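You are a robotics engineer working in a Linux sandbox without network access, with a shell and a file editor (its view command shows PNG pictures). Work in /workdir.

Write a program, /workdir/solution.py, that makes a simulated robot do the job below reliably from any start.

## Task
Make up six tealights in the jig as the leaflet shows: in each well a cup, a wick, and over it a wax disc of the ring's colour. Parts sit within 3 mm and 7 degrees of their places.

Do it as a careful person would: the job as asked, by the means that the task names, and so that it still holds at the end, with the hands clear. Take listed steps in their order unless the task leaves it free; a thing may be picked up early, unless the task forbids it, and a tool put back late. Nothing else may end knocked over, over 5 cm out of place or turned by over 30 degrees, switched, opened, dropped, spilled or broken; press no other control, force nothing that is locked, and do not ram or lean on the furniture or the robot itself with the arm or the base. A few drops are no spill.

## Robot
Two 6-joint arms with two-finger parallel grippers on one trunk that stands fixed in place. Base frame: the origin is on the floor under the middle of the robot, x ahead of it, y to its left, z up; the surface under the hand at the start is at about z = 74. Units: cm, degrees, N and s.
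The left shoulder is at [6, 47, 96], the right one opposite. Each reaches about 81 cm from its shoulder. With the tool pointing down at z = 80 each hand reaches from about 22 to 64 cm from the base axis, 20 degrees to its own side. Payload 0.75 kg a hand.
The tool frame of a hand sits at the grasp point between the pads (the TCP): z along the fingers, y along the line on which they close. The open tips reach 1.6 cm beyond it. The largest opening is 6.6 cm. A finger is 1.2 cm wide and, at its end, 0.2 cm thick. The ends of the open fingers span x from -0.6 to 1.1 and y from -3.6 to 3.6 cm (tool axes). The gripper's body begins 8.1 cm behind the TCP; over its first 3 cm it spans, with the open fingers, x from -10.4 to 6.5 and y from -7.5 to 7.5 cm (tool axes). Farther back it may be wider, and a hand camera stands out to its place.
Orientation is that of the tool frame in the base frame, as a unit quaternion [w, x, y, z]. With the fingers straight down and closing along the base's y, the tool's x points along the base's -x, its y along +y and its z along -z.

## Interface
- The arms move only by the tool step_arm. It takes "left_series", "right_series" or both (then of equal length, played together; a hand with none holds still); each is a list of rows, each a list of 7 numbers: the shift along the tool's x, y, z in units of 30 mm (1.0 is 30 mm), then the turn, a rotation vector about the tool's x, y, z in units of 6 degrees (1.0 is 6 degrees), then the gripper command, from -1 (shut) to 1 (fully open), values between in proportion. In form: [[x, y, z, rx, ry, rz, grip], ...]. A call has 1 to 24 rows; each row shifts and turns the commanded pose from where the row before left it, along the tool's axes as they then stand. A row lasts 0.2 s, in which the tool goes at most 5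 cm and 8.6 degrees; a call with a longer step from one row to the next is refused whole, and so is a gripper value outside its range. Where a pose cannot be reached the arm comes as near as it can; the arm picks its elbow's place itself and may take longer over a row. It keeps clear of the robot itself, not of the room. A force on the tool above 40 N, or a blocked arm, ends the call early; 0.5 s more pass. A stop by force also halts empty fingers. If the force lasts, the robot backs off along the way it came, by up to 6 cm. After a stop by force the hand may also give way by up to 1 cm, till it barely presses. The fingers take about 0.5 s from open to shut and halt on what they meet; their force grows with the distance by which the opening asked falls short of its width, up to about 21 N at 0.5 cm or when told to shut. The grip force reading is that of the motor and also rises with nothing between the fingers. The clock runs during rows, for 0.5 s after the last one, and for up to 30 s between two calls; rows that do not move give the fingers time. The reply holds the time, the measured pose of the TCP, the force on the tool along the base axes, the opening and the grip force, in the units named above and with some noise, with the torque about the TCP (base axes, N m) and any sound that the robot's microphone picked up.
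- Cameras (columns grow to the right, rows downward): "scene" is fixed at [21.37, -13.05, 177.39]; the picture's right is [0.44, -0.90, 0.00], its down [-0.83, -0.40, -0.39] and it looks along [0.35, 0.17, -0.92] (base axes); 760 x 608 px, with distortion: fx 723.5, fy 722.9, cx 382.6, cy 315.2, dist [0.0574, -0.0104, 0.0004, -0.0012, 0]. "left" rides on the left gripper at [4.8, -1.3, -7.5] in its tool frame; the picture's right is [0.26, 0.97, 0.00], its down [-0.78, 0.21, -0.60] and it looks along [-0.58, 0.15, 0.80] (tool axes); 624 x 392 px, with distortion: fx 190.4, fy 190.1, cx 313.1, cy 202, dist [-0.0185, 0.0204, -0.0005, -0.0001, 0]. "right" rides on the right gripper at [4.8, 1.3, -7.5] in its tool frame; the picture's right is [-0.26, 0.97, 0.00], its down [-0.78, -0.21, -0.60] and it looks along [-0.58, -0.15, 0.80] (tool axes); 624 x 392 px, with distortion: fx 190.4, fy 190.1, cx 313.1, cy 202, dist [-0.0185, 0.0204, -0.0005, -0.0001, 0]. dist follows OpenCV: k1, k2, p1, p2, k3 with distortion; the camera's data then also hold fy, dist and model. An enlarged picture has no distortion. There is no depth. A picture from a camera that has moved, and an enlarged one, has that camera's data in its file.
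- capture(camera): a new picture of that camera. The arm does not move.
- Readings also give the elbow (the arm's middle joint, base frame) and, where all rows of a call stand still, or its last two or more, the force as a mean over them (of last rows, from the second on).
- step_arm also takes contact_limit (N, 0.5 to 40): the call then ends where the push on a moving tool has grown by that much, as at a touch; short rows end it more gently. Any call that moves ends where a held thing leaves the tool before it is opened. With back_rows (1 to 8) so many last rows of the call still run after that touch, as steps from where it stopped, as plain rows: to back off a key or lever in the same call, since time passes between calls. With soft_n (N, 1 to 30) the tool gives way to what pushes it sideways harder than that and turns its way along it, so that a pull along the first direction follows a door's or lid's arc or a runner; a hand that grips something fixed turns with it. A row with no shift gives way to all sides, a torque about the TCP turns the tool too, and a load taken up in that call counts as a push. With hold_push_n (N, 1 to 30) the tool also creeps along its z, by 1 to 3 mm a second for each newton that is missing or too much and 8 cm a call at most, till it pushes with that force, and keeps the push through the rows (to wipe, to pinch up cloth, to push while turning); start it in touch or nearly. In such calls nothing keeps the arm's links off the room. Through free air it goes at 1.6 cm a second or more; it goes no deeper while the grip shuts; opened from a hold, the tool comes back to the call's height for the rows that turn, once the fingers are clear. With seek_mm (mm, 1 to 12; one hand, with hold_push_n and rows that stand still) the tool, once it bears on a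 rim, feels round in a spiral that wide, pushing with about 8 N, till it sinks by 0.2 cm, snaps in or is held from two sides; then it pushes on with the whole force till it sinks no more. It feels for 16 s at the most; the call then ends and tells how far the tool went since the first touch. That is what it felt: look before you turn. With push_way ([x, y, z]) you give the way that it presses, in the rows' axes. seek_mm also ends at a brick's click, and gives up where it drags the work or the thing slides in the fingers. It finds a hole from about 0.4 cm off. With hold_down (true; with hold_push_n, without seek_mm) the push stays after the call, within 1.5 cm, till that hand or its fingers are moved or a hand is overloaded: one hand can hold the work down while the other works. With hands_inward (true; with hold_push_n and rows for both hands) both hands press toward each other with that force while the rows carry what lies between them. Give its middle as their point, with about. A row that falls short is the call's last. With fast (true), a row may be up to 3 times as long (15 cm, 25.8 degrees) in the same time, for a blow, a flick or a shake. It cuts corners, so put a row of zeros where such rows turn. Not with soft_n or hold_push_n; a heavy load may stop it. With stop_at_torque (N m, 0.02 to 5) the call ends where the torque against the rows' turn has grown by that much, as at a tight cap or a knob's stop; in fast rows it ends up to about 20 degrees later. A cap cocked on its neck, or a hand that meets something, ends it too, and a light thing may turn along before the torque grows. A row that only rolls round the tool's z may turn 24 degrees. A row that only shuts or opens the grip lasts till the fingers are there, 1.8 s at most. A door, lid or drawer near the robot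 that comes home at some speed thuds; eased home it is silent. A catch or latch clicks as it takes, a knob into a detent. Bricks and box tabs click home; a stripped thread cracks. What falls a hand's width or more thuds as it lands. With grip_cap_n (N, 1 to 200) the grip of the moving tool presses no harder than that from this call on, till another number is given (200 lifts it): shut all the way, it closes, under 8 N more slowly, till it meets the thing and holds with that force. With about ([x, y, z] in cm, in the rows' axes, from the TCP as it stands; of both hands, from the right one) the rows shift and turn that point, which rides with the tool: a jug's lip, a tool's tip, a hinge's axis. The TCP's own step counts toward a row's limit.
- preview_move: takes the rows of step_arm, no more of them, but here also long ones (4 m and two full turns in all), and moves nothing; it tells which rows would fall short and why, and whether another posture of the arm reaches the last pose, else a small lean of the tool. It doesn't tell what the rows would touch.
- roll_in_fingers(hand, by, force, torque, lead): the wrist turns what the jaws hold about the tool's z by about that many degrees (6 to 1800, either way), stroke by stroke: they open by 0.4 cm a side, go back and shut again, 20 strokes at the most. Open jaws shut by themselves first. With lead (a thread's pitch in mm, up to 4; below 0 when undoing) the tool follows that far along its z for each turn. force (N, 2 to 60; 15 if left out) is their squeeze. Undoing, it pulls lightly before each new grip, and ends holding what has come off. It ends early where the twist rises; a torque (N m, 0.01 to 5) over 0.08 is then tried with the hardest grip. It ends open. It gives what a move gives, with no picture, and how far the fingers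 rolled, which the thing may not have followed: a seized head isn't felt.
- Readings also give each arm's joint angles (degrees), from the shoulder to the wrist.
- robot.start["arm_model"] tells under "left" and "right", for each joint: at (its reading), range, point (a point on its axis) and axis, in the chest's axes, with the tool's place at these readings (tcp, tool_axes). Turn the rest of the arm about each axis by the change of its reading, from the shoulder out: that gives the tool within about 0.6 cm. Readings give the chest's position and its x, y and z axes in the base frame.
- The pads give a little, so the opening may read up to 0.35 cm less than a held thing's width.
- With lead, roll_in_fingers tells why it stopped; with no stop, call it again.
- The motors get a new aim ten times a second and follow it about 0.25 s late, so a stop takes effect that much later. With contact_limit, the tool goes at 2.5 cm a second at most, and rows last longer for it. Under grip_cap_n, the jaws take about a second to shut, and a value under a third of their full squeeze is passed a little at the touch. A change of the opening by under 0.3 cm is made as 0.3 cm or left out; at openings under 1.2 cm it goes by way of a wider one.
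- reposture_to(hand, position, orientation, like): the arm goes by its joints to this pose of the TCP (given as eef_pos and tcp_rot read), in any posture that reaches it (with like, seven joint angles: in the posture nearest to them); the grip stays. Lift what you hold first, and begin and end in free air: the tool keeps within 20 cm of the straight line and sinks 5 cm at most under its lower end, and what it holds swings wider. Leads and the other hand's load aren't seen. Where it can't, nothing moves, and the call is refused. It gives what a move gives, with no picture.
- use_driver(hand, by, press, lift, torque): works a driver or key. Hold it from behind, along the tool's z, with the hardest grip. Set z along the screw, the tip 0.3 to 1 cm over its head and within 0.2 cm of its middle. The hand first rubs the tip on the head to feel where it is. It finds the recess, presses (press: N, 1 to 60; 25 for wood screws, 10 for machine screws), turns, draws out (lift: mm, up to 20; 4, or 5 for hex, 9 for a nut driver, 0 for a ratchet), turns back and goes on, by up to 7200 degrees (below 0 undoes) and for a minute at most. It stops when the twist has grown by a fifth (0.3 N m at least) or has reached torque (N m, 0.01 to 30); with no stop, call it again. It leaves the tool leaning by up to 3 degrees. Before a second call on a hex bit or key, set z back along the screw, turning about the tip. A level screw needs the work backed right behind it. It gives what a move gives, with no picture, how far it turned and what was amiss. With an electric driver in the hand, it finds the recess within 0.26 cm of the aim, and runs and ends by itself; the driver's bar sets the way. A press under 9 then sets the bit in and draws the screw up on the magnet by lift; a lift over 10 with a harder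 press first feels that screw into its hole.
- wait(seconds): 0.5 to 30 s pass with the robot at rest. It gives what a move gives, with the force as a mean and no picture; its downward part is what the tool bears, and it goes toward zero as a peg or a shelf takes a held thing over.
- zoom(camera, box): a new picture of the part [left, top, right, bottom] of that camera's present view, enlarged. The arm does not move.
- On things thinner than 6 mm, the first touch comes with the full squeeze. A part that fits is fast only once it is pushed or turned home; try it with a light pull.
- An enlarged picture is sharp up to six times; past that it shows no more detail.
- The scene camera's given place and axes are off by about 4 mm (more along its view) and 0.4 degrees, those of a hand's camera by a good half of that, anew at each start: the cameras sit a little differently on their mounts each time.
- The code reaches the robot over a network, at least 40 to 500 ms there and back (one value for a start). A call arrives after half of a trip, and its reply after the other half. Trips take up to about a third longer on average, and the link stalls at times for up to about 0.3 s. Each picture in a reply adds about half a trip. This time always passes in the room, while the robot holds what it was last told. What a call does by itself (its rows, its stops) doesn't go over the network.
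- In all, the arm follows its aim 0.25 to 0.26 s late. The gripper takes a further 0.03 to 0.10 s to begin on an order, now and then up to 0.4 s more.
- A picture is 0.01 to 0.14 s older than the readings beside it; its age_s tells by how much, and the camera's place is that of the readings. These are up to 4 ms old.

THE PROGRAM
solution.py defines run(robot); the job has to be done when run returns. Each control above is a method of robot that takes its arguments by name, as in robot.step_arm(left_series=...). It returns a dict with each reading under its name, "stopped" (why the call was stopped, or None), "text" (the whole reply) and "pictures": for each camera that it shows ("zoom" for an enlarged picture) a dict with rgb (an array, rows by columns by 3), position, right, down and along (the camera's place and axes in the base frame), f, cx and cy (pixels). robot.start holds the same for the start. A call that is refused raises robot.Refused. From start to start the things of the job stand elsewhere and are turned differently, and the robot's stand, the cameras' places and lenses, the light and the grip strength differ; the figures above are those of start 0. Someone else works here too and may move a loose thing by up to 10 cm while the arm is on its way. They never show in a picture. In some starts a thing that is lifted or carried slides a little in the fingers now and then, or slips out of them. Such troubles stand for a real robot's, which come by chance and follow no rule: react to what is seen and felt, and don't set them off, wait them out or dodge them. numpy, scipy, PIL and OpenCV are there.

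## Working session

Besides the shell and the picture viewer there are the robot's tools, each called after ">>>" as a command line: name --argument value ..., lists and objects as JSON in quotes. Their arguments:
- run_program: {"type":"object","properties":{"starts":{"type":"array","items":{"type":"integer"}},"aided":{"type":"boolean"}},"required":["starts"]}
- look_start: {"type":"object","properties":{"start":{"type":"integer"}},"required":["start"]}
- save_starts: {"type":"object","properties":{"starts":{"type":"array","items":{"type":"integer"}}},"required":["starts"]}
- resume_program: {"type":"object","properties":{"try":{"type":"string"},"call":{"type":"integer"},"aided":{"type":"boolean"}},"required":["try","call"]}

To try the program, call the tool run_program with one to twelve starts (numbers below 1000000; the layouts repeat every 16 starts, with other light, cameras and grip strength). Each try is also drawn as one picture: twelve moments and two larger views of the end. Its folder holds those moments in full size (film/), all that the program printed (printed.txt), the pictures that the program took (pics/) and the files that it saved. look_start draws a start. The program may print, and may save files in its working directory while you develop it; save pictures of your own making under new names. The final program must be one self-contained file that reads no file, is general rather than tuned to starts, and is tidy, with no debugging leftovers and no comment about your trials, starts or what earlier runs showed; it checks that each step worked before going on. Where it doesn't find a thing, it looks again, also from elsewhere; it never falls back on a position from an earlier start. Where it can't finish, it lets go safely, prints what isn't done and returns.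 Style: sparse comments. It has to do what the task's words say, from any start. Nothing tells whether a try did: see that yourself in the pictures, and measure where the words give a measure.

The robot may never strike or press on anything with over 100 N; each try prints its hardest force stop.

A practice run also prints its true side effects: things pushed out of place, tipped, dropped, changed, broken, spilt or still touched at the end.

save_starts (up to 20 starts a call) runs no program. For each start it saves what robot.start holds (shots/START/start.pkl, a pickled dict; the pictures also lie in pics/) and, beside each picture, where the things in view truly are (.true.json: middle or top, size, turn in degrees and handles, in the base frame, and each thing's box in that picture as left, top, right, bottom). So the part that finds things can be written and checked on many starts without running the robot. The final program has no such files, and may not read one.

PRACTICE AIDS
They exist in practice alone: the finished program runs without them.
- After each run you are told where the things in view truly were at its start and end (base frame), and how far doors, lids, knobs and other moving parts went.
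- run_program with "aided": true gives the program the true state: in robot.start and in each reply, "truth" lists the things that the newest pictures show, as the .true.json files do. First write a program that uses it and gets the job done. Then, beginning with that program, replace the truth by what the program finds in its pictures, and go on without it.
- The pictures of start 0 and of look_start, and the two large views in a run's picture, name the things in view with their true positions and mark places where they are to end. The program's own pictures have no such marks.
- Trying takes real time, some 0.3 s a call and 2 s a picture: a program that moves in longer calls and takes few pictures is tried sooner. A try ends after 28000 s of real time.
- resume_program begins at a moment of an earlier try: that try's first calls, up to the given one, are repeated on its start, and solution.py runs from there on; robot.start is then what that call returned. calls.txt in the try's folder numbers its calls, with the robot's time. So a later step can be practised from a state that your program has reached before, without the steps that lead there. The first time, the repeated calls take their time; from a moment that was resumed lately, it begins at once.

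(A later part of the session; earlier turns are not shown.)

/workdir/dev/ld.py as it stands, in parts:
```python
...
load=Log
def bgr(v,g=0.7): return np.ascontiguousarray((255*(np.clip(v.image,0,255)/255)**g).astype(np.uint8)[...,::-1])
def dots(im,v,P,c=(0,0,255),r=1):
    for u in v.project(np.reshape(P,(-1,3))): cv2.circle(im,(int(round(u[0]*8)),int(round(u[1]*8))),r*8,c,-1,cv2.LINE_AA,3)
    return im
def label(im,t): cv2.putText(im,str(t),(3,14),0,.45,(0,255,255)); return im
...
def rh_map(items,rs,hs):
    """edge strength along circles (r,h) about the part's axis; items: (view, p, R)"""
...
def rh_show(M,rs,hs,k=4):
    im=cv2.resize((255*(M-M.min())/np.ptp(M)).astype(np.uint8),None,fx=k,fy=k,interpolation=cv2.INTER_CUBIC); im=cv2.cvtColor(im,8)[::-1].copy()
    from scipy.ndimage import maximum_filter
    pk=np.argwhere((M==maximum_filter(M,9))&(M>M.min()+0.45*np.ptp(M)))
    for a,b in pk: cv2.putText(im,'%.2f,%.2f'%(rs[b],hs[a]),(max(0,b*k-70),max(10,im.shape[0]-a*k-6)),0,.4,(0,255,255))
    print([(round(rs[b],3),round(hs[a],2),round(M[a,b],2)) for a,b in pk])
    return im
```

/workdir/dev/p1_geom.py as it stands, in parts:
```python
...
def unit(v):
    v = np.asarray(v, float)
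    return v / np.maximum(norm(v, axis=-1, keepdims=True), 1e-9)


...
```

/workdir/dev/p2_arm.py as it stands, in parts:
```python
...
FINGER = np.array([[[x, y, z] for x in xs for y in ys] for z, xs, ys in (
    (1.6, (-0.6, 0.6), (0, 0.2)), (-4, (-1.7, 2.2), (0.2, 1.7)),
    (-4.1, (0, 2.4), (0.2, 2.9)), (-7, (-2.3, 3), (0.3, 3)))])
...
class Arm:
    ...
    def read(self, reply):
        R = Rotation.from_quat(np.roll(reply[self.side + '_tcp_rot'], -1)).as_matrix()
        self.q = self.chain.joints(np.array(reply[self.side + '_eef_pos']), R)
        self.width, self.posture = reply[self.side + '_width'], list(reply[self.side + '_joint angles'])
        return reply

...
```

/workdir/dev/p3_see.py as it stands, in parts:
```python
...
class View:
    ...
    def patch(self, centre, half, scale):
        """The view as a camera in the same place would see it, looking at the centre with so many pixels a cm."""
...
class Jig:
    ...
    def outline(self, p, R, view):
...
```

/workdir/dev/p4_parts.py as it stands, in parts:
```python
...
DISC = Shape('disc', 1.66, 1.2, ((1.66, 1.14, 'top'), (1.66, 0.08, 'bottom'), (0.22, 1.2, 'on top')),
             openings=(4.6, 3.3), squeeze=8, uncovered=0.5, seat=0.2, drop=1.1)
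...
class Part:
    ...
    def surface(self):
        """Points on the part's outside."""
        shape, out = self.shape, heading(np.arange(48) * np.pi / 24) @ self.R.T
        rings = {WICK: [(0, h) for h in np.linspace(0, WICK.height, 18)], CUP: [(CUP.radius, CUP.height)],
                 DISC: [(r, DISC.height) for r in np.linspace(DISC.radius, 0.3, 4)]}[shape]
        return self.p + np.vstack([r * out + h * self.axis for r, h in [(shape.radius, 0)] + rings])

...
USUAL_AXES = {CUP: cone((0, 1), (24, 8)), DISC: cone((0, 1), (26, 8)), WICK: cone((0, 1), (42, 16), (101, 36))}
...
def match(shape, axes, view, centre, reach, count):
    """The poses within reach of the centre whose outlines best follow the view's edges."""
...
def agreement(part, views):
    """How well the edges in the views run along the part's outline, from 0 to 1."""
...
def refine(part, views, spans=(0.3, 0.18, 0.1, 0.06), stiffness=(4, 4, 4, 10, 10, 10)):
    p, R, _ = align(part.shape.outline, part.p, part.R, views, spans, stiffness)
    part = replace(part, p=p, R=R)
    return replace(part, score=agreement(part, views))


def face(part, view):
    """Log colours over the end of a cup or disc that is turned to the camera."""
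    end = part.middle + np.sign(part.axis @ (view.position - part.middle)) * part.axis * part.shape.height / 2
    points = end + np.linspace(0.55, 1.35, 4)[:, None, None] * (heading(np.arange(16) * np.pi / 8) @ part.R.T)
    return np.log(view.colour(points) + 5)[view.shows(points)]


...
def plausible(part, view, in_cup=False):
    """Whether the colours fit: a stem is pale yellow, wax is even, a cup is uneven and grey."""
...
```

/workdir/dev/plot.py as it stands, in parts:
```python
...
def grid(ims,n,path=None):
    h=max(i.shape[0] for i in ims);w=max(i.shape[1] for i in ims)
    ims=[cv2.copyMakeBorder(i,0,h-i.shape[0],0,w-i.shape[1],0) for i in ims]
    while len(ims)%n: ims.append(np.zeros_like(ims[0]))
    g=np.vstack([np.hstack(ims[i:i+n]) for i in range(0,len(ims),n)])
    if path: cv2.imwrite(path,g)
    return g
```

>>> run_program --starts '[4,0,1]'

```text
start 4: the program ran to its end; ended at 694 s after 401 calls; force stops 0; side effects: none; picture: runs/022_start4/film.png
truly, at the start (base frame, cm): tealight jig middle [46.2, -2.8, 75.1], turned -2.0 degrees; tealight cup middle [48.0, 40.9, 75.4], turned 144.0 degrees; wick middle [68.6, 37.9, 75.7], turned 162.0 degrees; cream wax disc middle [54.7, -23.2, 75.5], turned -88.0 degrees; tealight cup middle [47.3, 29.0, 75.6], turned 90.0 degrees; wick middle [62.8, 16.6, 75.7], turned 167.0 degrees; red wax disc middle [46.2, -17.4, 75.5], turned -167.0 degrees; tealight cup middle [47.3, 22.0, 75.6], turned 90.0 degrees; wick middle [59.3, 34.1, 76.6], turned 164.0 degrees; green wax disc middle [58.7, -30.1, 75.5], turned 114.0 degrees; tealight cup middle [64.2, 34.3, 75.6], turned 73.0 degrees; wick middle [62.5, -25.5, 76.6], turned -175.0 degrees; red wax disc middle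 [67.3, -32.3, 75.5], turned -131.0 degrees; tealight cup middle [60.0, 28.1, 75.6], turned -16.0 degrees; wick middle [48.8, -29.6, 76.6], turned -155.0 degrees; green wax disc middle [52.6, -14.8, 75.5], turned 112.0 degrees
truly, at the end (base frame, cm): tealight jig middle [34.8, -0.7, 75.1], turned 8.0 degrees; tealight cup middle [55.8, 44.2, 74.7], turned 145.0 degrees; wick middle [68.6, 37.9, 75.7], turned 162.0 degrees; cream wax disc middle [54.7, -23.2, 75.5], turned -88.0 degrees; tealight cup middle [27.8, 1.6, 76.3], turned 53.0 degrees; wick middle [62.8, 16.6, 75.7], turned 167.0 degrees; red wax disc middle [46.2, -17.4, 75.5], turned -167.0 degrees; tealight cup middle [35.2, -4.0, 76.3], turned 58.0 degrees; wick middle [27.8, 1.6, 77.4], turned 129.0 degrees; green wax disc middle [58.7, -30.1, 75.5], turned 114.0 degrees; tealight cup middle [64.2, 34.3, 75.6], turned 73.0 degrees; wick middle [62.5, -25.5, 76.6], turned -175.0 degrees; red wax disc middle [67.3, -32.3, 75.5], turned -131.0 degrees; tealight cup middle [60.0, 28.1, 75.6], turned -16.0 degrees; wick middle [35.3, -4.1, 77.4], turned -101.0 degrees; green wax disc middle [52.6, -14.8, 75.5], turned 112.0 degrees
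 0 [0.1 0.  3.6] q [-65.  35. -63.   2.  65.   5.] room [0.9]
 186   563   ident <wick [27.47  1.47 75.7 ] t0@-157 s0.53> hover 0.15
 187   563 SEATED 1 <wick [27.47  1.47 75.7 ] t0@-157 s0.53> off [-0.01 -0.06  0.05]
no disc there
 208   580 survey [34.41 -0.82 76.2 ] 8.01 [<cup [57.41 20.72 74.96] t2@-118 s0.74>, <cup [63.79 34.2  74.96] t2@-129 s0.72>, <cup [59.6  28.01 74.96] t2@-135 s0.70>, <cup [55.44 44.08 74.03] t1@-174 s0.61>, <cup [ 43.71 -47.37  74.72] t23@92 s0.35>, <wick [ 62.13 -25.6   74.9 ] t0@157 s0.78>, <wick [62.39 16.53 74.  ] t0@-112 s0.76>, <wick [ 67.53 -17.53  74.72] t100@2 s0.73>, <wick [68.19 37.81 74.01] t1@-95 s0.65>, <wick [67.34 18.13 74.72] t100@-178 s0.55>, <wick [62.13 32.17 75.62] t100@-80 s0.27>, <gdisc [ 52.3  -14.83  75.12] t7@-160 s0.89>, <rdisc [ 66.94 -32.38  75.05] t5@-169 s0.88>, <gdisc [ 58.37 -30.15  75.08] t6@174 s0.87>, <cdisc [ 54.27 -23.29  74.91] t1@10 s0.86>, <cdisc [ 47.33 -23.51  75.32] t15@-163 s0.93>, <rdisc [ 45.98 -17.33  75.31] t14@-155 s0.73>]
no disc there
 229   620 survey [34.41 -0.82 76.2 ] 8.01 [<cup [57.41 20.72 74.95] t2@-122 s0.73>, <cup [63.79 34.2  74.96] t2@-130 s0.72>, <cup [59.59 28.02 74.97] t2@-110 s0.71>, <cup [55.44 44.07 74.03] t1@-166 s0.63>, <wick [ 62.13 -25.6   74.9 ] t0@161 s0.77>, <wick [62.39 16.53 74.  ] t0@-112 s0.75>, <wick [ 67.53 -17.53  74.72] t100@2 s0.73>, <wick [68.19 37.81 74.01] t1@-94 s0.65>, <wick [67.34 18.24 74.72] t102@-176 s0.54>, <gdisc [ 52.29 -14.82  75.11] t7@-154 s0.89>, <rdisc [ 66.94 -32.38  75.06] t5@-167 s0.88>, <gdisc [ 58.37 -30.15  75.07] t6@173 s0.87>, <cdisc [ 54.26 -23.28  74.92] t1@-27 s0.86>, <cdisc [ 47.33 -23.51  75.32] t15@-163 s0.93>, <rdisc [ 45.98 -17.33  75.31] t14@-155 s0.53>]
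no disc there
 250   658 survey [34.41 -0.82 76.2 ] 8.00 [<cup [57.41 20.72 74.96] t2@-112 s0.75>, <cup [63.79 34.2  74.96] t2@-131 s0.73>, <cup [59.6  28.   74.96] t2@-133 s0.71>, <cup [55.44 44.07 74.03] t1@-171 s0.62>, <wick [ 62.13 -25.6   74.9 ] t0@166 s0.78>, <wick [62.39 16.53 74.  ] t0@-111 s0.75>, <wick [ 67.53 -17.53  74.72] t100@3 s0.75>, <wick [68.19 37.81 74.01] t1@-102 s0.65>, <wick [67.35 18.23 74.72] t102@-176 s0.54>, <wick [62.11 32.21 75.62] t101@-80 s0.26>, <gdisc [ 52.3  -14.83  75.11] t7@-157 s0.89>, <rdisc [ 66.94 -32.37  75.06] t5@-165 s0.88>, <gdisc [ 58.37 -30.18  75.07] t6@165 s0.88>, <cdisc [ 54.27 -23.28  74.92] t1@-25 s0.86>, <cdisc [ 47.33 -23.51  75.32] t15@-164 s0.93>, <rdisc [ 45.98 -17.33  75.31] t14@-155 s0.34>]
no disc there

start 0: the program ran to its end; ended at 549 s after 314 calls; force stops 0; side effects: none; picture: runs/022_start0/film.png
truly, at the start (base frame, cm): tealight jig middle [51.5, 10.4, 75.1], turned 149.0 degrees; tealight cup middle [49.9, 42.9, 75.6], turned -16.0 degrees; wick middle [51.6, 28.5, 76.6], turned 142.0 degrees; cream wax disc middle [65.7, -9.0, 75.5], turned -43.0 degrees; tealight cup middle [68.1, 40.0, 75.4], turned 56.0 degrees; wick middle [59.3, 34.8, 76.6], turned -136.0 degrees; red wax disc middle [68.5, -26.6, 75.2], turned -125.0 degrees; tealight cup middle [47.3, 27.0, 75.6], turned 90.0 degrees; wick middle [62.1, 30.3, 76.6], turned 153.0 degrees; green wax disc middle [53.2, -26.4, 75.5], turned 153.0 degrees; tealight cup middle [56.3, 46.0, 75.3], turned -52.0 degrees; wick middle [59.0, -12.1, 76.6], turned 144.0 degrees; red wax disc middle [60.4, -27.0, 75.5], turned 160.0 degrees; tealight cup middle [67.9, 28.3, 75.5], turned 71.0 degrees; wick middle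 [56.5, -9.0, 76.6], turned -58.0 degrees; green wax disc middle [51.9, -7.9, 75.5], turned 34.0 degrees
truly, at the end (base frame, cm): tealight jig middle [34.3, 1.1, 75.1], turned 138.0 degrees; tealight cup middle [31.6, 8.0, 76.3], turned -54.0 degrees; wick middle [31.6, 8.0, 77.4], turned 105.0 degrees; cream wax disc middle [65.7, -9.0, 75.5], turned -43.0 degrees; tealight cup middle [68.1, 40.0, 75.4], turned 56.0 degrees; wick middle [32.8, 21.7, 75.7], turned -174.0 degrees; red wax disc middle [68.6, -26.6, 75.2], turned -125.0 degrees; tealight cup middle [32.0, -1.3, 76.3], turned 52.0 degrees; wick middle [62.1, 30.3, 76.6], turned 153.0 degrees; green wax disc middle [53.2, -26.4, 75.5], turned 153.0 degrees; tealight cup middle [56.3, 46.0, 75.3], turned -52.0 degrees; wick middle [59.0, -12.1, 76.6], turned 144.0 degrees; red wax disc middle [60.5, -27.0, 75.5], turned 160.0 degrees; tealight cup middle [67.9, 28.3, 75.5], turned 71.0 degrees; wick middle [56.6, -9.0, 76.6], turned -58.0 degrees; green wax disc middle [51.9, -7.9, 75.5], turned 34.0 degrees
 74.91] t0@177 s0.74>, <wick [ 58.75 -11.93  74.91] t0@166 s0.70>, <wick [62.04 37.56 75.62] t101@-80 s0.47>, <cdisc [ 47.98 -19.49  75.14] t8@-179 s0.91>, <cdisc [65.48 -8.67 75.06] t6@-146 s0.88>, <rdisc [ 60.35 -26.8   75.05] t5@147 s0.88>, <gdisc [ 53.12 -26.32  75.08] t6@152 s0.86>, <gdisc [51.72 -7.75 75.09] t6@179 s0.81>, <rdisc [ 68.24 -26.41  74.61] t22@4 s0.88>]
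 110   435   ident <wick [58.8  35.07 74.9 ] t0@131 s0.77> hover -0.01
 111   435   grasp left tilt 0 beta 0 [0.1 0.  3.6] q [-12.  29. -54.  -2.  63.  -6.] room [1.88]
 112   437   ident <wick [58.81 35.06 74.85] t0@144 s0.78> hover -0.05
 113   437   grasp left tilt 0 beta 0 [0.1 0.  3.6] q [-12.  29. -54.  -2.  63.  -4.] room [1.88]
 113   442     settle True [ 0.03  0.48 -0.09] (0.1, 0.06, 5)
 114   445   held [ 0.19 -0.01  3.63] beta 1 d [ 0.12 -0.01  0.04] 0.5 deg s0.59 w 0.10
 116   451   jig d [ 0.01 -0.02 -0.03] -0.04 deg q0.58
the wick is not in the fingers
 117   460     settle True [ 0.18  0.6  -0.62] (0.3, 0.08, 4)
 119   466   ident <wick [32.4  21.9  74.14] t0@98 s0.70> hover 0.14
 120   466 set aside
 140   470 survey [33.98  1.22 76.2 ] -41.83 [<cup [56.27 28.07 74.95] t1@-116 s0.71>, <cup [67.19 28.57 74.82] t26@0 s0.67>, <cup [67.36 40.25 74.72] t23@-0 s0.66>, <cup [55.77 45.93 74.62] t20@88 s0.64>, <wick [61.67 30.53 74.9 ] t0@-144 s0.81>, <wick [56.33 -8.79 74.91] t0@-178 s0.75>, <wick [ 52.27 -15.2   74.91] t1@178 s0.74>, <wick [ 58.75 -11.93  74.91] t0@164 s0.70>, <wick [61.98 37.92 75.62] t101@-79 s0.47>, <cdisc [ 47.98 -19.49  75.13] t8@-179 s0.91>, <rdisc [ 60.35 -26.8   75.05] t5@148 s0.88>, <cdisc [65.48 -8.67 75.06] t6@-145 s0.88>, <gdisc [ 53.13 -26.3   75.08] t6@159 s0.86>, <gdisc [51.72 -7.75 75.09] t6@178 s0.81>, <rdisc [ 68.24 -26.4   74.61] t22@4 s0.88>]
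no wick there
 161   511 survey [33.98  1.22 76.2 ] -41.84 [<cup [56.27 28.07 74.95] t2@-116 s0.71>, <cup [67.19 28.57 74.82] t26@0 s0.68>, <cup [67.35 40.25 74.73] t23@0 s0.66>, <cup [55.78 45.93 74.63] t20@90 s0.65>, <wick [61.67 30.53 74.9 ] t0@-143 s0.81>, <wick [56.33 -8.79 74.91] t0@-171 s0.74>, <wick [ 52.27 -15.2   74.91] t1@176 s0.74>, <wick [ 58.76 -11.93  74.91] t1@173 s0.70>, <wick [61.99 37.89 75.62] t101@-80 s0.28>, <cdisc [ 47.98 -19.49  75.13] t8@-179 s0.91>, <rdisc [ 60.35 -26.8   75.05] t5@146 s0.88>, <cdisc [65.48 -8.67 75.06] t6@-147 s0.88>, <gdisc [ 53.12 -26.33  75.08] t6@149 s0.87>, <gdisc [51.72 -7.75 75.09] t6@179 s0.81>, <rdisc [ 68.24 -26.41  74.61] t22@4 s0.88>]
no wick there

start 1: the program ran to its end; ended at 698 s after 343 calls; force stops 1, the hardest at 40 N; side effects: none; picture: runs/022_start1/film.png
truly, at the start (base frame, cm): tealight jig middle [53.5, 3.0, 75.1], turned -90.0 degrees; tealight cup middle [48.4, 41.4, 75.3], turned -42.0 degrees; wick middle [68.5, 18.9, 75.7], turned 135.0 degrees; cream wax disc middle [66.9, -20.2, 75.5], turned -146.0 degrees; tealight cup middle [40.5, 17.5, 75.3], turned 85.0 degrees; wick middle [49.0, 21.9, 76.6], turned -37.0 degrees; red wax disc middle [55.4, -11.3, 75.3], turned 118.0 degrees; tealight cup middle [58.7, 41.4, 75.3], turned 176.0 degrees; wick middle [61.7, 36.2, 76.6], turned -13.0 degrees; green wax disc middle [54.5, -30.0, 75.5], turned -90.0 degrees; tealight cup middle [67.3, 39.4, 75.6], turned -118.0 degrees; wick middle [49.6, -13.9, 76.6], turned 137.0 degrees; red wax disc middle [41.4, -11.5, 75.2], turned -23.0 degrees; tealight cup middle [55.6, 35.5, 75.6], turned 101.0 degrees; wick middle [57.3, -23.1, 76.6], turned 32.0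 degrees; green wax disc middle [67.5, -10.6, 75.1], turned -51.0 degrees
truly, at the end (base frame, cm): tealight jig middle [32.5, 1.4, 75.1], turned -88.0 degrees; tealight cup middle [35.6, 8.1, 76.3], turned -139.0 degrees; wick middle [68.5, 18.9, 75.7], turned 135.0 degrees; cream wax disc middle [66.9, -20.2, 75.5], turned -146.0 degrees; tealight cup middle [29.2, 1.3, 76.3], turned 56.0 degrees; wick middle [35.6, 8.1, 77.4], turned -63.0 degrees; red wax disc middle [55.4, -11.3, 75.3], turned 118.0 degrees; tealight cup middle [58.7, 41.4, 75.3], turned 176.0 degrees; wick middle [61.7, 36.2, 76.6], turned -13.0 degrees; green wax disc middle [54.5, -30.0, 75.5], turned -90.0 degrees; tealight cup middle [67.3, 39.4, 75.6], turned -118.0 degrees; wick middle [32.3, -17.9, 75.7], turned 149.0 degrees; red wax disc middle [41.4, -11.5, 75.2], turned -23.0 degrees; tealight cup middle [55.6, 35.5, 75.6], turned 101.0 degrees; wick middle [57.3, -23.1, 76.6], turned 32.0 degrees; green wax disc middle [67.5, -10.6, 75.1], turned -51.0 degrees
  75.15] t9@-175 s0.92>, <cdisc [ 67.26 -19.51  75.05] t5@-166 s0.90>, <gdisc [ 54.92 -29.36  75.08] t6@168 s0.88>, <rdisc [ 55.74 -10.91  74.69] t24@96 s0.89>, <rdisc [ 41.74 -10.68  74.92] t10@-161 s0.88>, <gdisc [ 67.87 -10.12  74.5 ] t17@98 s0.80>]
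 122   567   ident <wick [ 49.97 -13.29  74.91] t1@-132 s0.74> hover -0.00
 123   567   grasp right tilt 1 beta 0 [ 0.1 -0.   3.6] q [ 37.  29. -52.   0.  65.   3.] room [1.87]
 124   570   ident <wick [ 49.97 -13.29  74.91] t0@-158 s0.74> hover 0.00
 125   570   grasp right tilt 0 beta 0 [ 0.1 -0.   3.6] q [ 37.  28. -52.   0.  65.  -0.] room [1.88]
 125   576     settle True [-0.68 -0.61 -0.04] (0.1, 0.06, 5)
 126   580   held [ 0.1  -0.01  3.66] beta 2 d [ 0.11 -0.01  0.06] 1.6 deg s0.64 w 0.08
 128   585   jig d [0. 0. 0.] -0.01 deg q0.72
the wick is not in the fingers
 129   597     settle True [-1.31 -0.9  -0.49] (0.3, 0.08, 4)
 131   605   ident <wick [ 32.6  -17.32  74.09] t0@-85 s0.69> hover 0.09
 132   605 set aside
 152   610 survey [32.87  2.   76.2 ] -87.59 [<cup [55.88 36.06 74.96] t2@-131 s0.72>, <cup [50.69 30.36 74.96] t2@-136 s0.70>, <cup [67.55 39.96 74.97] t2@-130 s0.65>, <cup [58.96 41.75 74.56] t18@89 s0.56>, <wick [ 32.61 -17.3   74.01] t1@-176 s0.84>, <wick [61.99 36.8  74.9 ] t0@-163 s0.83>, <wick [ 57.63 -22.46  74.9 ] t0@158 s0.71>, <wick [68.82 19.53 74.  ] t0@-95 s0.63>, <wick [62.78 32.89 75.62] t101@-80 s0.51>, <wick [ 63.14 -22.36  75.62] t101@90 s0.47>, <cdisc [ 51.15 -22.06  75.17] t9@176 s0.92>, <cdisc [ 67.26 -19.52  75.05] t5@-168 s0.90>, <gdisc [ 54.92 -29.36  75.08] t6@169 s0.88>, <rdisc [ 41.72 -10.67  74.94] t9@-155 s0.88>, <rdisc [ 55.74 -10.91  74.69] t24@96 s0.89>, <gdisc [ 67.87 -10.11  74.49] t17@99 s0.81>]
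no wick there
 173   654 survey [32.87  2.   76.2 ] -87.59 [<cup [55.88 36.06 74.96] t2@-131 s0.71>, <cup [50.69 30.35 74.96] t2@-137 s0.70>, <cup [67.55 39.96 74.97] t2@-130 s0.65>, <cup [58.96 41.78 74.55] t17@88 s0.57>, <wick [61.99 36.8  74.9 ] t0@-157 s0.83>, <wick [ 57.63 -22.46  74.9 ] t0@160 s0.71>, <wick [ 32.61 -17.3   74.01] t1@-177 s0.64>, <wick [68.82 19.53 74.  ] t0@-96 s0.62>, <wick [ 63.13 -22.28  75.62] t101@90 s0.48>, <wick [62.73 33.25 75.62] t101@-80 s0.47>, <cdisc [ 51.15 -22.05  75.16] t9@179 s0.92>, <cdisc [ 67.26 -19.52  75.05] t5@-167 s0.90>, <gdisc [ 54.92 -29.36  75.08] t6@167 s0.88>, <rdisc [ 55.75 -10.91  74.69] t24@96 s0.89>, <rdisc [ 41.84 -10.68  74.88] t15@-167 s0.89>, <gdisc [ 67.87 -10.11  74.49] t17@99 s0.81>]
no wick there
```

```bash
cd /workdir && for s in 4 0 1; do echo == $s; grep -v "settle T\|grasp\|cal \|stroke\|jig d" runs/022_start$s/printed.txt | cut -c1-120 | awk 'NR>1' | head -48 | grep -v "ident <cup"; done
```

```text
== 4
no cup there
  72   261 survey [34.41 -0.82 76.2 ] 8.00 [<cup [57.4  20.72 74.96] t2@-130 s0.73>, <cup [63.79 34.2  74.96] t2@-133 s0
  77   302   held [0.03 0.01 2.31] beta 3 d [0.09 0.01 0.1 ] 3.3 deg s0.61 w 3.59
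  80   307   held [0.04 0.03 2.34] beta 2 d [0.   0.02 0.03] 0.6 deg s0.59 w 3.59
  84   320 SEATED 1 <cup [27.47  1.51 75.48] t2@130 s0.77> off [-0.01  0.02 -0.07]
  89   336   held [ 0.06 -0.    2.29] beta 3 d [ 0.05 -0.    0.07] 2.8 deg s0.66 w 3.59
  92   341   held [0.04 0.01 2.32] beta 2 d [-0.02  0.01  0.03] 0.9 deg s0.57 w 3.59
  96   356 SEATED 2 <cup [34.9  -4.11 75.55] t2@160 s0.70> off [-0.02  0.01 -0.  ]
  97   367   ident <wick [ 48.35 -29.56  74.91] t1@-117 s0.75> hover -0.00
  99   369   ident <wick [ 48.34 -29.57  74.88] t0@-107 s0.75> hover -0.03
 101   379   held [0.13 0.02 3.57] beta 2 d [0.07 0.02 0.02] 1.1 deg s0.57 w 0.15
 104   384   held [0.16 0.03 3.57] beta 2 d [ 0.02  0.01 -0.  ] 0.7 deg s0.49 w 0.15
 107   394   ident <wick [34.88 -4.11 75.77] t1@-74 s0.54> hover 0.21
 108   394 SEATED 2 <wick [34.88 -4.11 75.77] t1@-74 s0.54> off [-0.01 -0.03  0.11]
 109   406   ident <wick [58.86 34.07 74.9 ] t1@133 s0.76> hover -0.01
 111   408   ident <wick [58.89 34.05 74.83] t0@156 s0.77> hover -0.07
 113   417   held [0.08 0.04 3.58] beta 0 d [0.02 0.04 0.02] 0.3 deg s0.68 w 0.15
 116   423   held [0.08 0.04 3.58] beta 0 d [0.   0.   0.01] 0.2 deg s0.49 w 0.15
no wick there
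 139   449 survey [34.42 -0.81 76.2 ] 8.00 [<cup [57.4  20.73 74.96] t2@-119 s0.75>, <cup [63.79 34.2  74.96] t2@-129 s0
 140   478   ident <wick [26.89 -1.25 76.92] t109@137 s0.61> hover -0.39
no wick there
 162   491 survey [34.41 -0.81 76.2 ] 8.00 [<cup [63.78 34.2  74.96] t2@-126 s0.72>, <cup [57.41 20.72 74.96] t2@-122 s0
no wick there
 183   530 survey [34.41 -0.82 76.2 ] 8.00 [<cup [57.41 20.72 74.96] t2@-118 s0.73>, <cup [63.79 34.2  74.96] t2@-133 s0
 184   561   ident <wick [27.51  1.63 75.6 ] t4@-105 s0.55> hover -0.01
 186   563   ident <wick [27.47  1.47 75.7 ] t0@-157 s0.53> hover 0.15
 187   563 SEATED 1 <wick [27.47  1.47 75.7 ] t0@-157 s0.53> off [-0.01 -0.06  0.05]
no disc there
 208   580 survey [34.41 -0.82 76.2 ] 8.01 [<cup [57.41 20.72 74.96] t2@-118 s0.74>, <cup [63.79 34.2  74.96] t2@-129 s0
no disc there
 229   620 survey [34.41 -0.82 76.2 ] 8.01 [<cup [57.41 20.72 74.95] t2@-122 s0.73>, <cup [63.79 34.2  74.96] t2@-130 s0
no disc there
 250   658 survey [34.41 -0.82 76.2 ] 8.00 [<cup [57.41 20.72 74.96] t2@-112 s0.75>, <cup [63.79 34.2  74.96] t2@-131 s0
no disc there
== 0
  58   297     settle False [0.57 0.14 0.71] (0.1, 0.06, 5)
  59   301   held [0.12 0.   2.37] beta 2 d [0.09 0.   0.05] 2.7 deg s0.60 w 3.67
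  62   306   held [0.12 0.01 2.39] beta 1 d [-0.    0.01  0.02] 0.8 deg s0.60 w 3.67
  66   322 SEATED 1 <cup [31.26  8.12 75.59] t1@49 s0.72> off [0.01 0.01 0.07]
  71   340   held [ 0.01 -0.05  2.22] beta 2 d [-0.08 -0.05 -0.04] 2.1 deg s0.60 w 3.67
  74   345   held [-0.09 -0.04  2.19] beta 2 d [-0.1   0.01 -0.03] 0.1 deg s0.60 w 3.64
  78   358 SEATED 2 <cup [31.75 -1.17 75.62] t1@128 s0.72> off [-0.01  0.01  0.08]
  79   364   ident <wick [51.15 28.74 74.91] t0@106 s0.75> hover 0.00
  81   366   ident <wick [51.16 28.73 74.86] t0@134 s0.76> hover -0.04
  83   376   held [ 0.22 -0.01  3.67] beta 0 d [ 0.06 -0.01  0.02] 0.3 deg s0.54 w 0.14
  86   381   held [ 0.23 -0.02  3.67] beta 1 d [ 0.01 -0.01  0.  ] 0.7 deg s0.36 w 0.14
no wick there
 109   403 survey [33.98  1.22 76.2 ] -41.84 [<cup [56.27 28.07 74.95] t2@-116 s0.72>, <cup [67.19 28.57 74.82] t26@0 s0
 110   435   ident <wick [58.8  35.07 74.9 ] t0@131 s0.77> hover -0.01
 112   437   ident <wick [58.81 35.06 74.85] t0@144 s0.78> hover -0.05
 114   445   held [ 0.19 -0.01  3.63] beta 1 d [ 0.12 -0.01  0.04] 0.5 deg s0.59 w 0.10
the wick is not in the fingers
 119   466   ident <wick [32.4  21.9  74.14] t0@98 s0.70> hover 0.14
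 120   466 set aside
 140   470 survey [33.98  1.22 76.2 ] -41.83 [<cup [56.27 28.07 74.95] t1@-116 s0.71>, <cup [67.19 28.57 74.82] t26@0 s0
no wick there
 161   511 survey [33.98  1.22 76.2 ] -41.84 [<cup [56.27 28.07 74.95] t2@-116 s0.71>, <cup [67.19 28.57 74.82] t26@0 s0
no wick there
== 1
  58   354     settle False [ 0.61 -3.11 -0.1 ] (0.1, 0.06, 5)
  59   359   held [-0.36  0.04  2.15] beta 2 d [-0.04  0.04  0.04] 2.2 deg s0.50 w 3.64
  62   366   held [-0.38 -0.    2.19] beta 1 d [-0.02 -0.04  0.04] 3.0 deg s0.57 w 3.64
  66   389 SEATED 1 <cup [35.89  8.73 75.64] t0@143 s0.75> off [-0.    0.    0.07]
  70   405     settle False [ 0.23 -1.72  0.68] (0.1, 0.06, 5)
  71   410   held [-0.02  0.03  2.52] beta 9 d [0.09 0.03 0.11] 1.1 deg s0.60 w 3.70
  74   415   held [-0.02  0.04  2.54] beta 8 d [-0.01  0.01  0.03] 2.1 deg s0.66 w 3.70
  78   433 SEATED 2 <cup [29.64  1.88 75.57] t2@122 s0.71> off [-0.02  0.03  0.01]
  79   438   ident <wick [49.24 22.52 74.9 ] t1@116 s0.75> hover -0.00
  81   441   ident <wick [49.24 22.52 74.91] t0@136 s0.74> hover 0.00
  82   452     settle False [-2.38  0.19 -2.06] (0.1, 0.06, 5)
  83   456   held [-0.16  0.04  3.4 ] beta 0 d [-0.    0.04  0.02] 0.8 deg s0.44 w 0.11
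  86   460   held [-0.14  0.03  3.4 ] beta 1 d [ 0.02 -0.01  0.  ] 0.7 deg s0.37 w 0.11
  89   473   ident <wick [35.91  8.66 75.69] t1@111 s0.55> hover 0.12
  90   473 SEATED 1 <wick [35.91  8.66 75.69] t1@111 s0.55> off [-0.02 -0.04  0.02]
  91   484   ident <wick [ 46.15 -16.48  74.9 ] t0@-143 s0.75> hover -0.00
  93   486   ident <wick [ 46.15 -16.49  74.93] t1@-156 s0.72> hover 0.02
  95   497   held [ 0.06 -0.    3.66] beta 0 d [-0.   -0.    0.02] 0.1 deg s0.63 w 0.11
  98   502   held [0.08 0.   3.66] beta 1 d [0.02 0.01 0.  ] 0.6 deg s0.37 w 0.11
no wick there
 121   531 survey [32.87  2.   76.2 ] -87.59 [<cup [55.88 36.06 74.96] t2@-131 s0.72>, <cup [50.69 30.35 74.96] t2@-139 
 122   567   ident <wick [ 49.97 -13.29  74.91] t1@-132 s0.74> hover -0.00
 124   570   ident <wick [ 49.97 -13.29  74.91] t0@-158 s0.74> hover 0.00
 126   580   held [ 0.1  -0.01  3.66] beta 2 d [ 0.11 -0.01  0.06] 1.6 deg s0.64 w 0.08
the wick is not in the fingers
 131   605   ident <wick [ 32.6  -17.32  74.09] t0@-85 s0.69> hover 0.09
 132   605 set aside
 152   610 survey [32.87  2.   76.2 ] -87.59 [<cup [55.88 36.06 74.96] t2@-131 s0.72>, <cup [50.69 30.36 74.96] t2@-136 
no wick there
 173   654 survey [32.87  2.   76.2 ] -87.59 [<cup [55.88 36.06 74.96] t2@-131 s0.71>, <cup [50.69 30.35 74.96] t2@-137 
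no wick there
```

```bash
cd /workdir && cat > /tmp/a.py <<'EOF'
exec(open('/workdir/dev/ld.py').read())
def tile(L,i,c,part=None,half=2.4,scale=58):
    v=L[i]['v']; pv=v.patch(np.array(c,float),half,scale); im=bgr(pv,0.85); im[pv.free==0]=(im[pv.free==0]*0.75).astype(np.uint8)
    return label(im,i)
A,B,C=load('022_start4'),load('022_start0'),load('022_start1')
T=lambda L,i: L[i]['tool'][0]+L[i]['tool'][1]@[0.1,0,2.9]
ims=[tile(A,105,[34.9,-4.1,77]),tile(A,106,[34.9,-4.1,77]),tile(A,116,[27.47,1.5,77]),tile(A,117,[27.47,1.5,77]),tile(A,139,[27.47,1.5,77]),
 tile(B,86,[31.26,8.1,77]),tile(B,87,[31.26,8.1,77]),tile(C,98,[29.64,1.9,77]),tile(C,99,[29.64,1.9,77]),tile(C,87,[35.9,8.7,77]),
 tile(B,84,T(B,84)),tile(B,115,T(B,115)),tile(C,127,T(C,127)),tile(C,96,T(C,96)),tile(A,114,T(A,114)),
 tile(A,187,[45.98,-17.33,75.5]),tile(C,152,[32.6,-17.3,75.5]),tile(C,173,[32.6,-17.3,75.5]),tile(B,140,[32.4,21.9,75.5]),tile(B,161,[32.4,21.9,75.5])]
grid(ims,5,'/tmp/o.png')
EOF
python3 /tmp/a.py; grep -n "settle False\|stroke\|cal .* 1 " runs/022_start1/printed.txt | cut -c1-140
```

```text
2:  22    45 cal left 1 [-42.  32. -46.  -0.  58.   0.] rms mm 0.00 deg 0.00
6:  25    84 stroke [48.51  3.61 76.2 ] [-1. -0.] 6.00 True from [53.81  3.61 76.2 ] -89.96
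7:  26   104 stroke [43.02  4.03 76.21] [-1.    0.01] 6.00 True from [48.32  3.98 76.21] -90.50
8:  27   123 stroke [37.37  3.55 76.23] [-0.92 -0.4 ] 6.00 True from [42.51  4.41 76.23] -88.84
9:  28   141 stroke [31.23  1.87 76.24] [-1.   -0.05] 3.75 True from [36.52  2.12 76.24] -87.27
10:  29   154 stroke [37.89 12.55 76.22] [ 0.35 -0.94] 2.25 False from [32.87  2.1  76.22] -87.23
11:  33   167 cal left 1 [-60.  45. -67.  -0.  63.  -1.] rms mm 0.00 deg 0.00
21:  45   247 cal right 1 [ 61.  38. -55.  -0.  67.   0.] rms mm 0.00 deg 0.00
35:  58   354     settle False [ 0.61 -3.11 -0.1 ] (0.1, 0.06, 5)
47:  70   405     settle False [ 0.23 -1.72  0.68] (0.1, 0.06, 5)
59:  82   452     settle False [-2.38  0.19 -2.06] (0.1, 0.06, 5)Traceback (most recent call last):
  File "/tmp/a.py", line 7, in <module>
    ims=[tile(A,105,[34.9,-4.1,77]),tile(A,106,[34.9,-4.1,77]),tile(A,116,[27.47,1.5,77]),tile(A,117,[27.47,1.5,77]),tile(A,139,[27.47,1.5,77]),
                                                               ~~~~^^^^^^^^^^^^^^^^^^^^^^
  File "/tmp/a.py", line 3, in tile
    v=L[i]['v']; pv=v.patch(np.array(c,float),half,scale); im=bgr(pv,0.85); im[pv.free==0]=(im[pv.free==0]*0.75).astype(np.uint8)
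      ~~~~^^^^^
KeyError: 'v'
```

View /tmp/o.png

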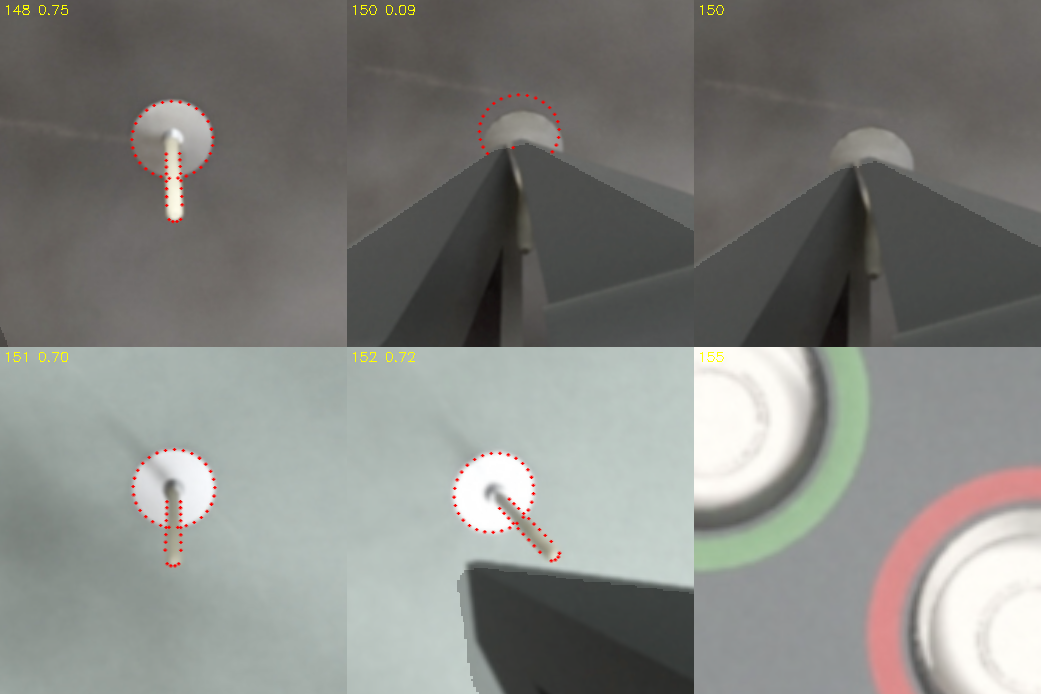

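```bash
cd /workdir && cat >> dev/ld.py <<'EOF'
def tile(L,i,c=None,part=None,half=2.4,scale=58,g=0.85):
    while L.L[i][0] not in ('look','scene','end'): i+=1
    v=L[i]['v']
    if c is None: c=part.middle if part else L[i]['tool'][0]+L[i]['tool'][1]@[0.1,0,2.6]
    pv=v.patch(np.array(c,float),half,scale); im=bgr(pv,g); im[pv.free==0]=(im[pv.free==0]*0.75).astype(np.uint8)
    if part: dots(im,pv,part.shape.outline(part.p,part.R,pv)[0])
    return label(im,'%d %s'%(i,'%.2f'%agreement(part,[v]) if part else ''))
EOF
cat > /tmp/a.py <<'EOF'
exec(open('/workdir/dev/ld.py').read())
A,B,C=load('022_start4'),load('022_start0'),load('022_start1')
ims=[tile(A,105,[34.9,-4.1,77]),tile(A,106,[34.9,-4.1,77]),tile(A,117,[27.47,1.5,77]),tile(A,118,[27.47,1.5,77]),tile(A,139,[27.47,1.5,77]),
 tile(B,87,[31.26,8.1,77]),tile(B,88,[31.26,8.1,77]),tile(C,99,[29.64,1.9,77]),tile(C,100,[29.64,1.9,77]),tile(C,87,[35.9,8.7,77]),
 tile(B,85),tile(B,116),tile(C,128),tile(C,97),tile(A,115),
 tile(A,187,[45.98,-17.33,75.5]),tile(C,152,[32.6,-17.3,75.5]),tile(C,173,[32.6,-17.3,75.5]),tile(B,140,[62,37.9,75.5]),tile(B,161,[62,37.9,75.5])]
grid(ims,5,'/tmp/o.png')
EOF
python3 /tmp/a.py
```

```text
(no output)
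```

View /tmp/o.png

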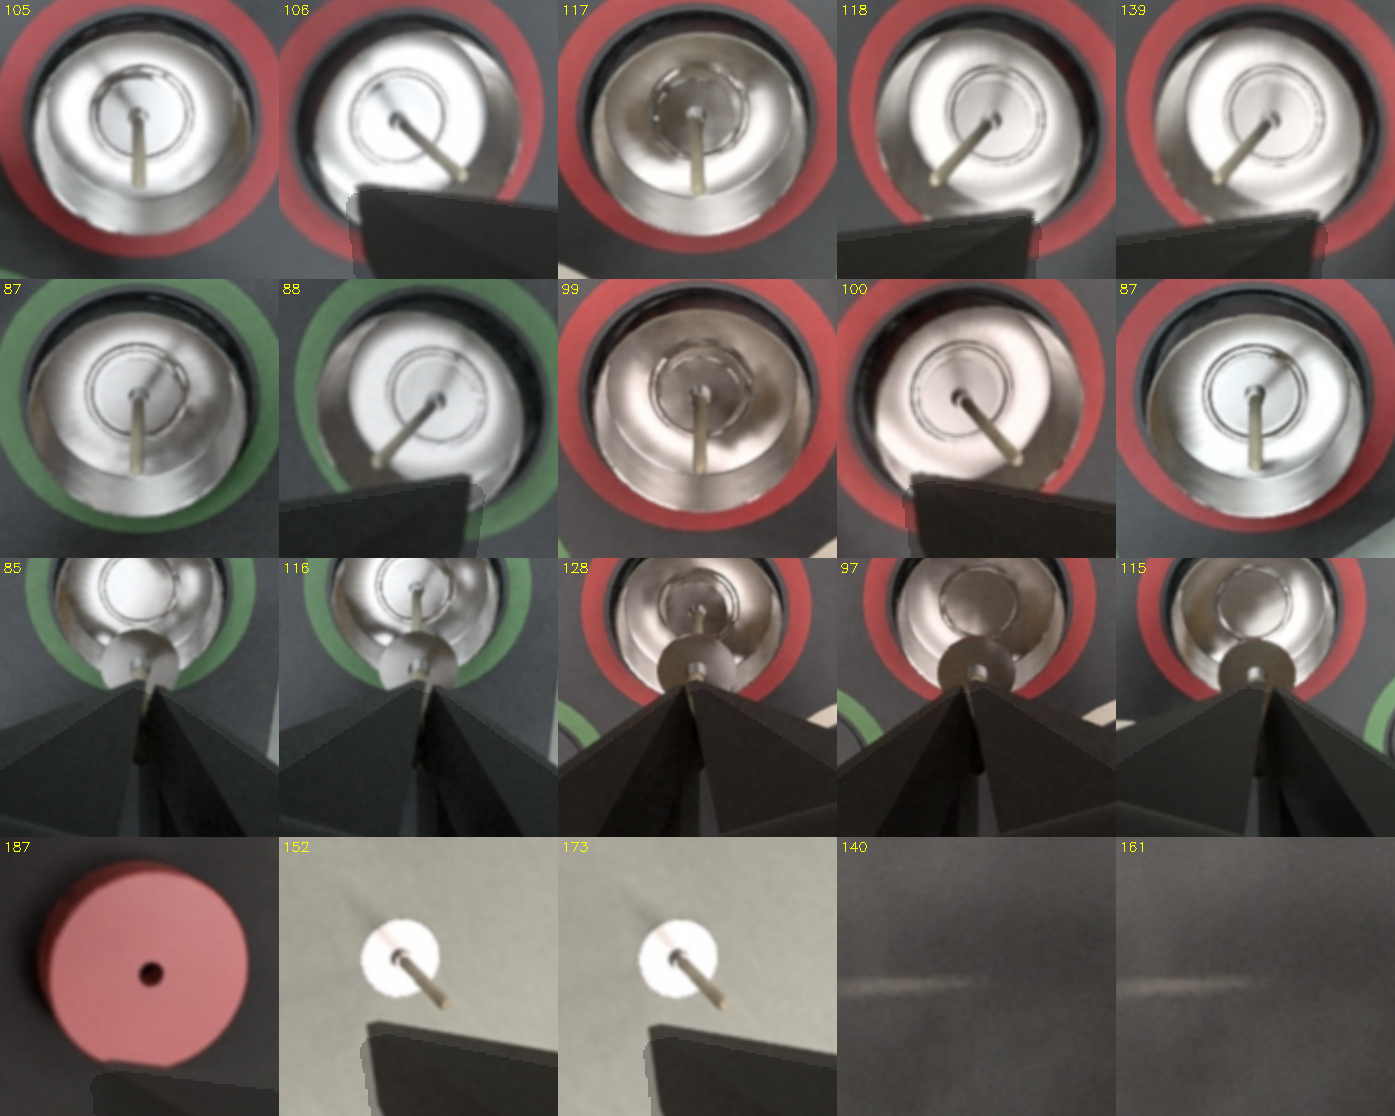

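```bash
cd /workdir && cat > /tmp/a.py <<'EOF'
exec(open('/workdir/dev/ld.py').read())
A,B,C=load('022_start4'),load('022_start0'),load('022_start1')
v=A[187]['v']
for g in match(DISC,USUAL_AXES[DISC],v,np.array([45.98,-17.33,75.5]),2.5,3):
    ray=unit(g.middle-v.position); g=replace(g,p=g.p-ray*(g.surface()[:,2].min()-74.9)/ray[2])
    f=refine(g,[v],(0.4, 0.25, 0.15, 0.1, 0.06),(4,4,400,10,10,10)); c=face(f,v)
    print(g,f,plausible(f,v),np.subtract(*np.percentile(c[:,1],(88,12))),len(c))
g=Part(DISC,np.array([45.9,-17.4,74.9]),np.eye(3))
f=refine(g,[v],(0.4, 0.25, 0.15, 0.1, 0.06),(4,4,400,10,10,10)); print(f)
ims=[tile(A,187,part=f,scale=100)]
rs=np.arange(0.1,2.0,0.01); hs=np.arange(-0.4,1.6,0.02)
ims.append(rh_show(rh_map([(v,f.p,f.R)],rs,hs),rs,hs))
grid(ims,2,'/tmp/o.png')
EOF
python3 /tmp/a.py
```

```text
<disc [ 45.78 -17.34  74.9 ] t0@0 s0.79> <disc [ 45.71 -17.3   74.91] t5@-67 s0.88> False 0.10369237899780259 64
<disc [ 45.7  -17.12  75.63] t26@-90 s0.76> <disc [ 45.81 -17.04  75.63] t28@-98 s0.70> False 0.1183412742614749 64
<disc [ 46.04 -17.31  75.63] t26@-135 s0.72> <disc [ 45.97 -17.13  75.63] t26@-123 s0.72> False 0.11295816421508764 64
<disc [ 45.74 -17.29  74.91] t5@-78 s0.88>
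[(np.float64(0.11), np.float64(0.82), np.float64(0.52)), (np.float64(1.68), np.float64(1.1), np.float64(0.66)), (np.float64(0.21), np.float64(1.24), np.float64(0.76))]
```

View /tmp/o.png

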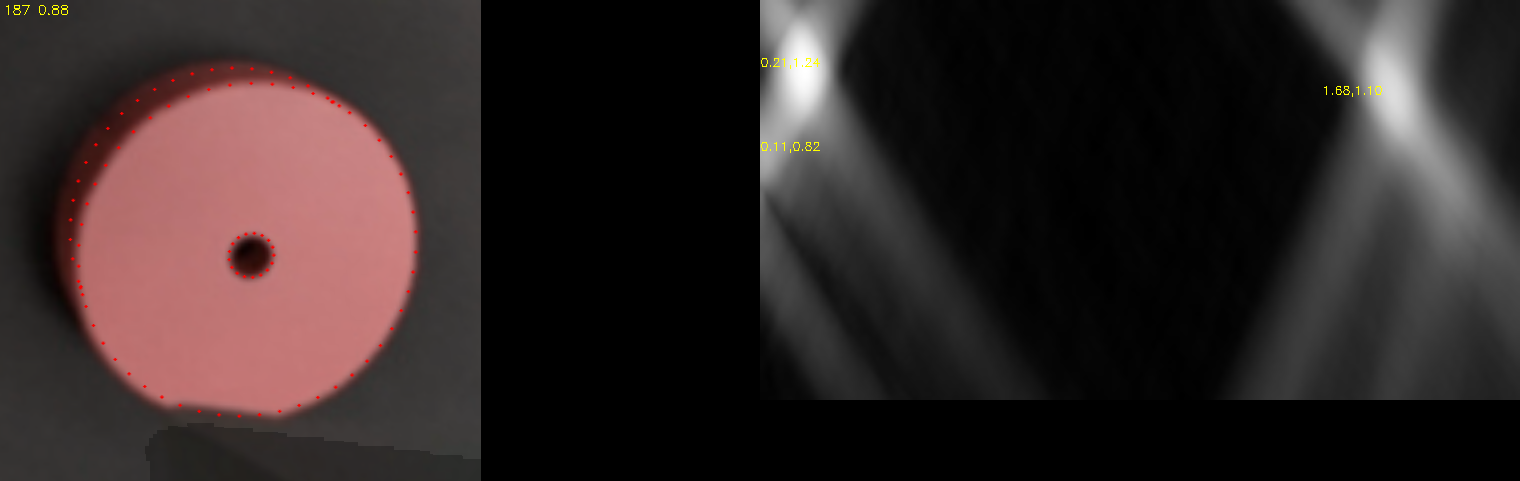

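```bash
cd /workdir && cat > /tmp/a.py <<'EOF'
exec(open('/workdir/dev/ld.py').read())
A,B,C=load('022_start4'),load('022_start0'),load('022_start1')
ims=[]
for L,i in ((A,187),(A,106),(A,118),(B,88),(C,100),(C,152),(A,96),(C,56),(C,58)):
    while L.L[i][0]!='look': i+=1
    d=L[i]; v=d['v']; im=bgr(v,0.5)
    cs,_=cv2.findContours(v.free.copy(),cv2.RETR_LIST,cv2.CHAIN_APPROX_NONE); cv2.drawContours(im,cs,-1,(0,0,255),1)
    p,R=d['tool']
    for s in(-1,1): dots(im,v,p+(FINGER[0]+[0,d['width']/2,0])*[1,s,1]@R.T,(0,255,0),1)
    ims.append(label(cv2.resize(im,None,fx=.8,fy=.8,interpolation=cv2.INTER_AREA),'%d %s w%.2f f%.0f'%(i,d['side'],d['width'],v.f)))
grid(ims,3,'/tmp/o.png')
EOF
python3 /tmp/a.py
```

```text
(no output)
```

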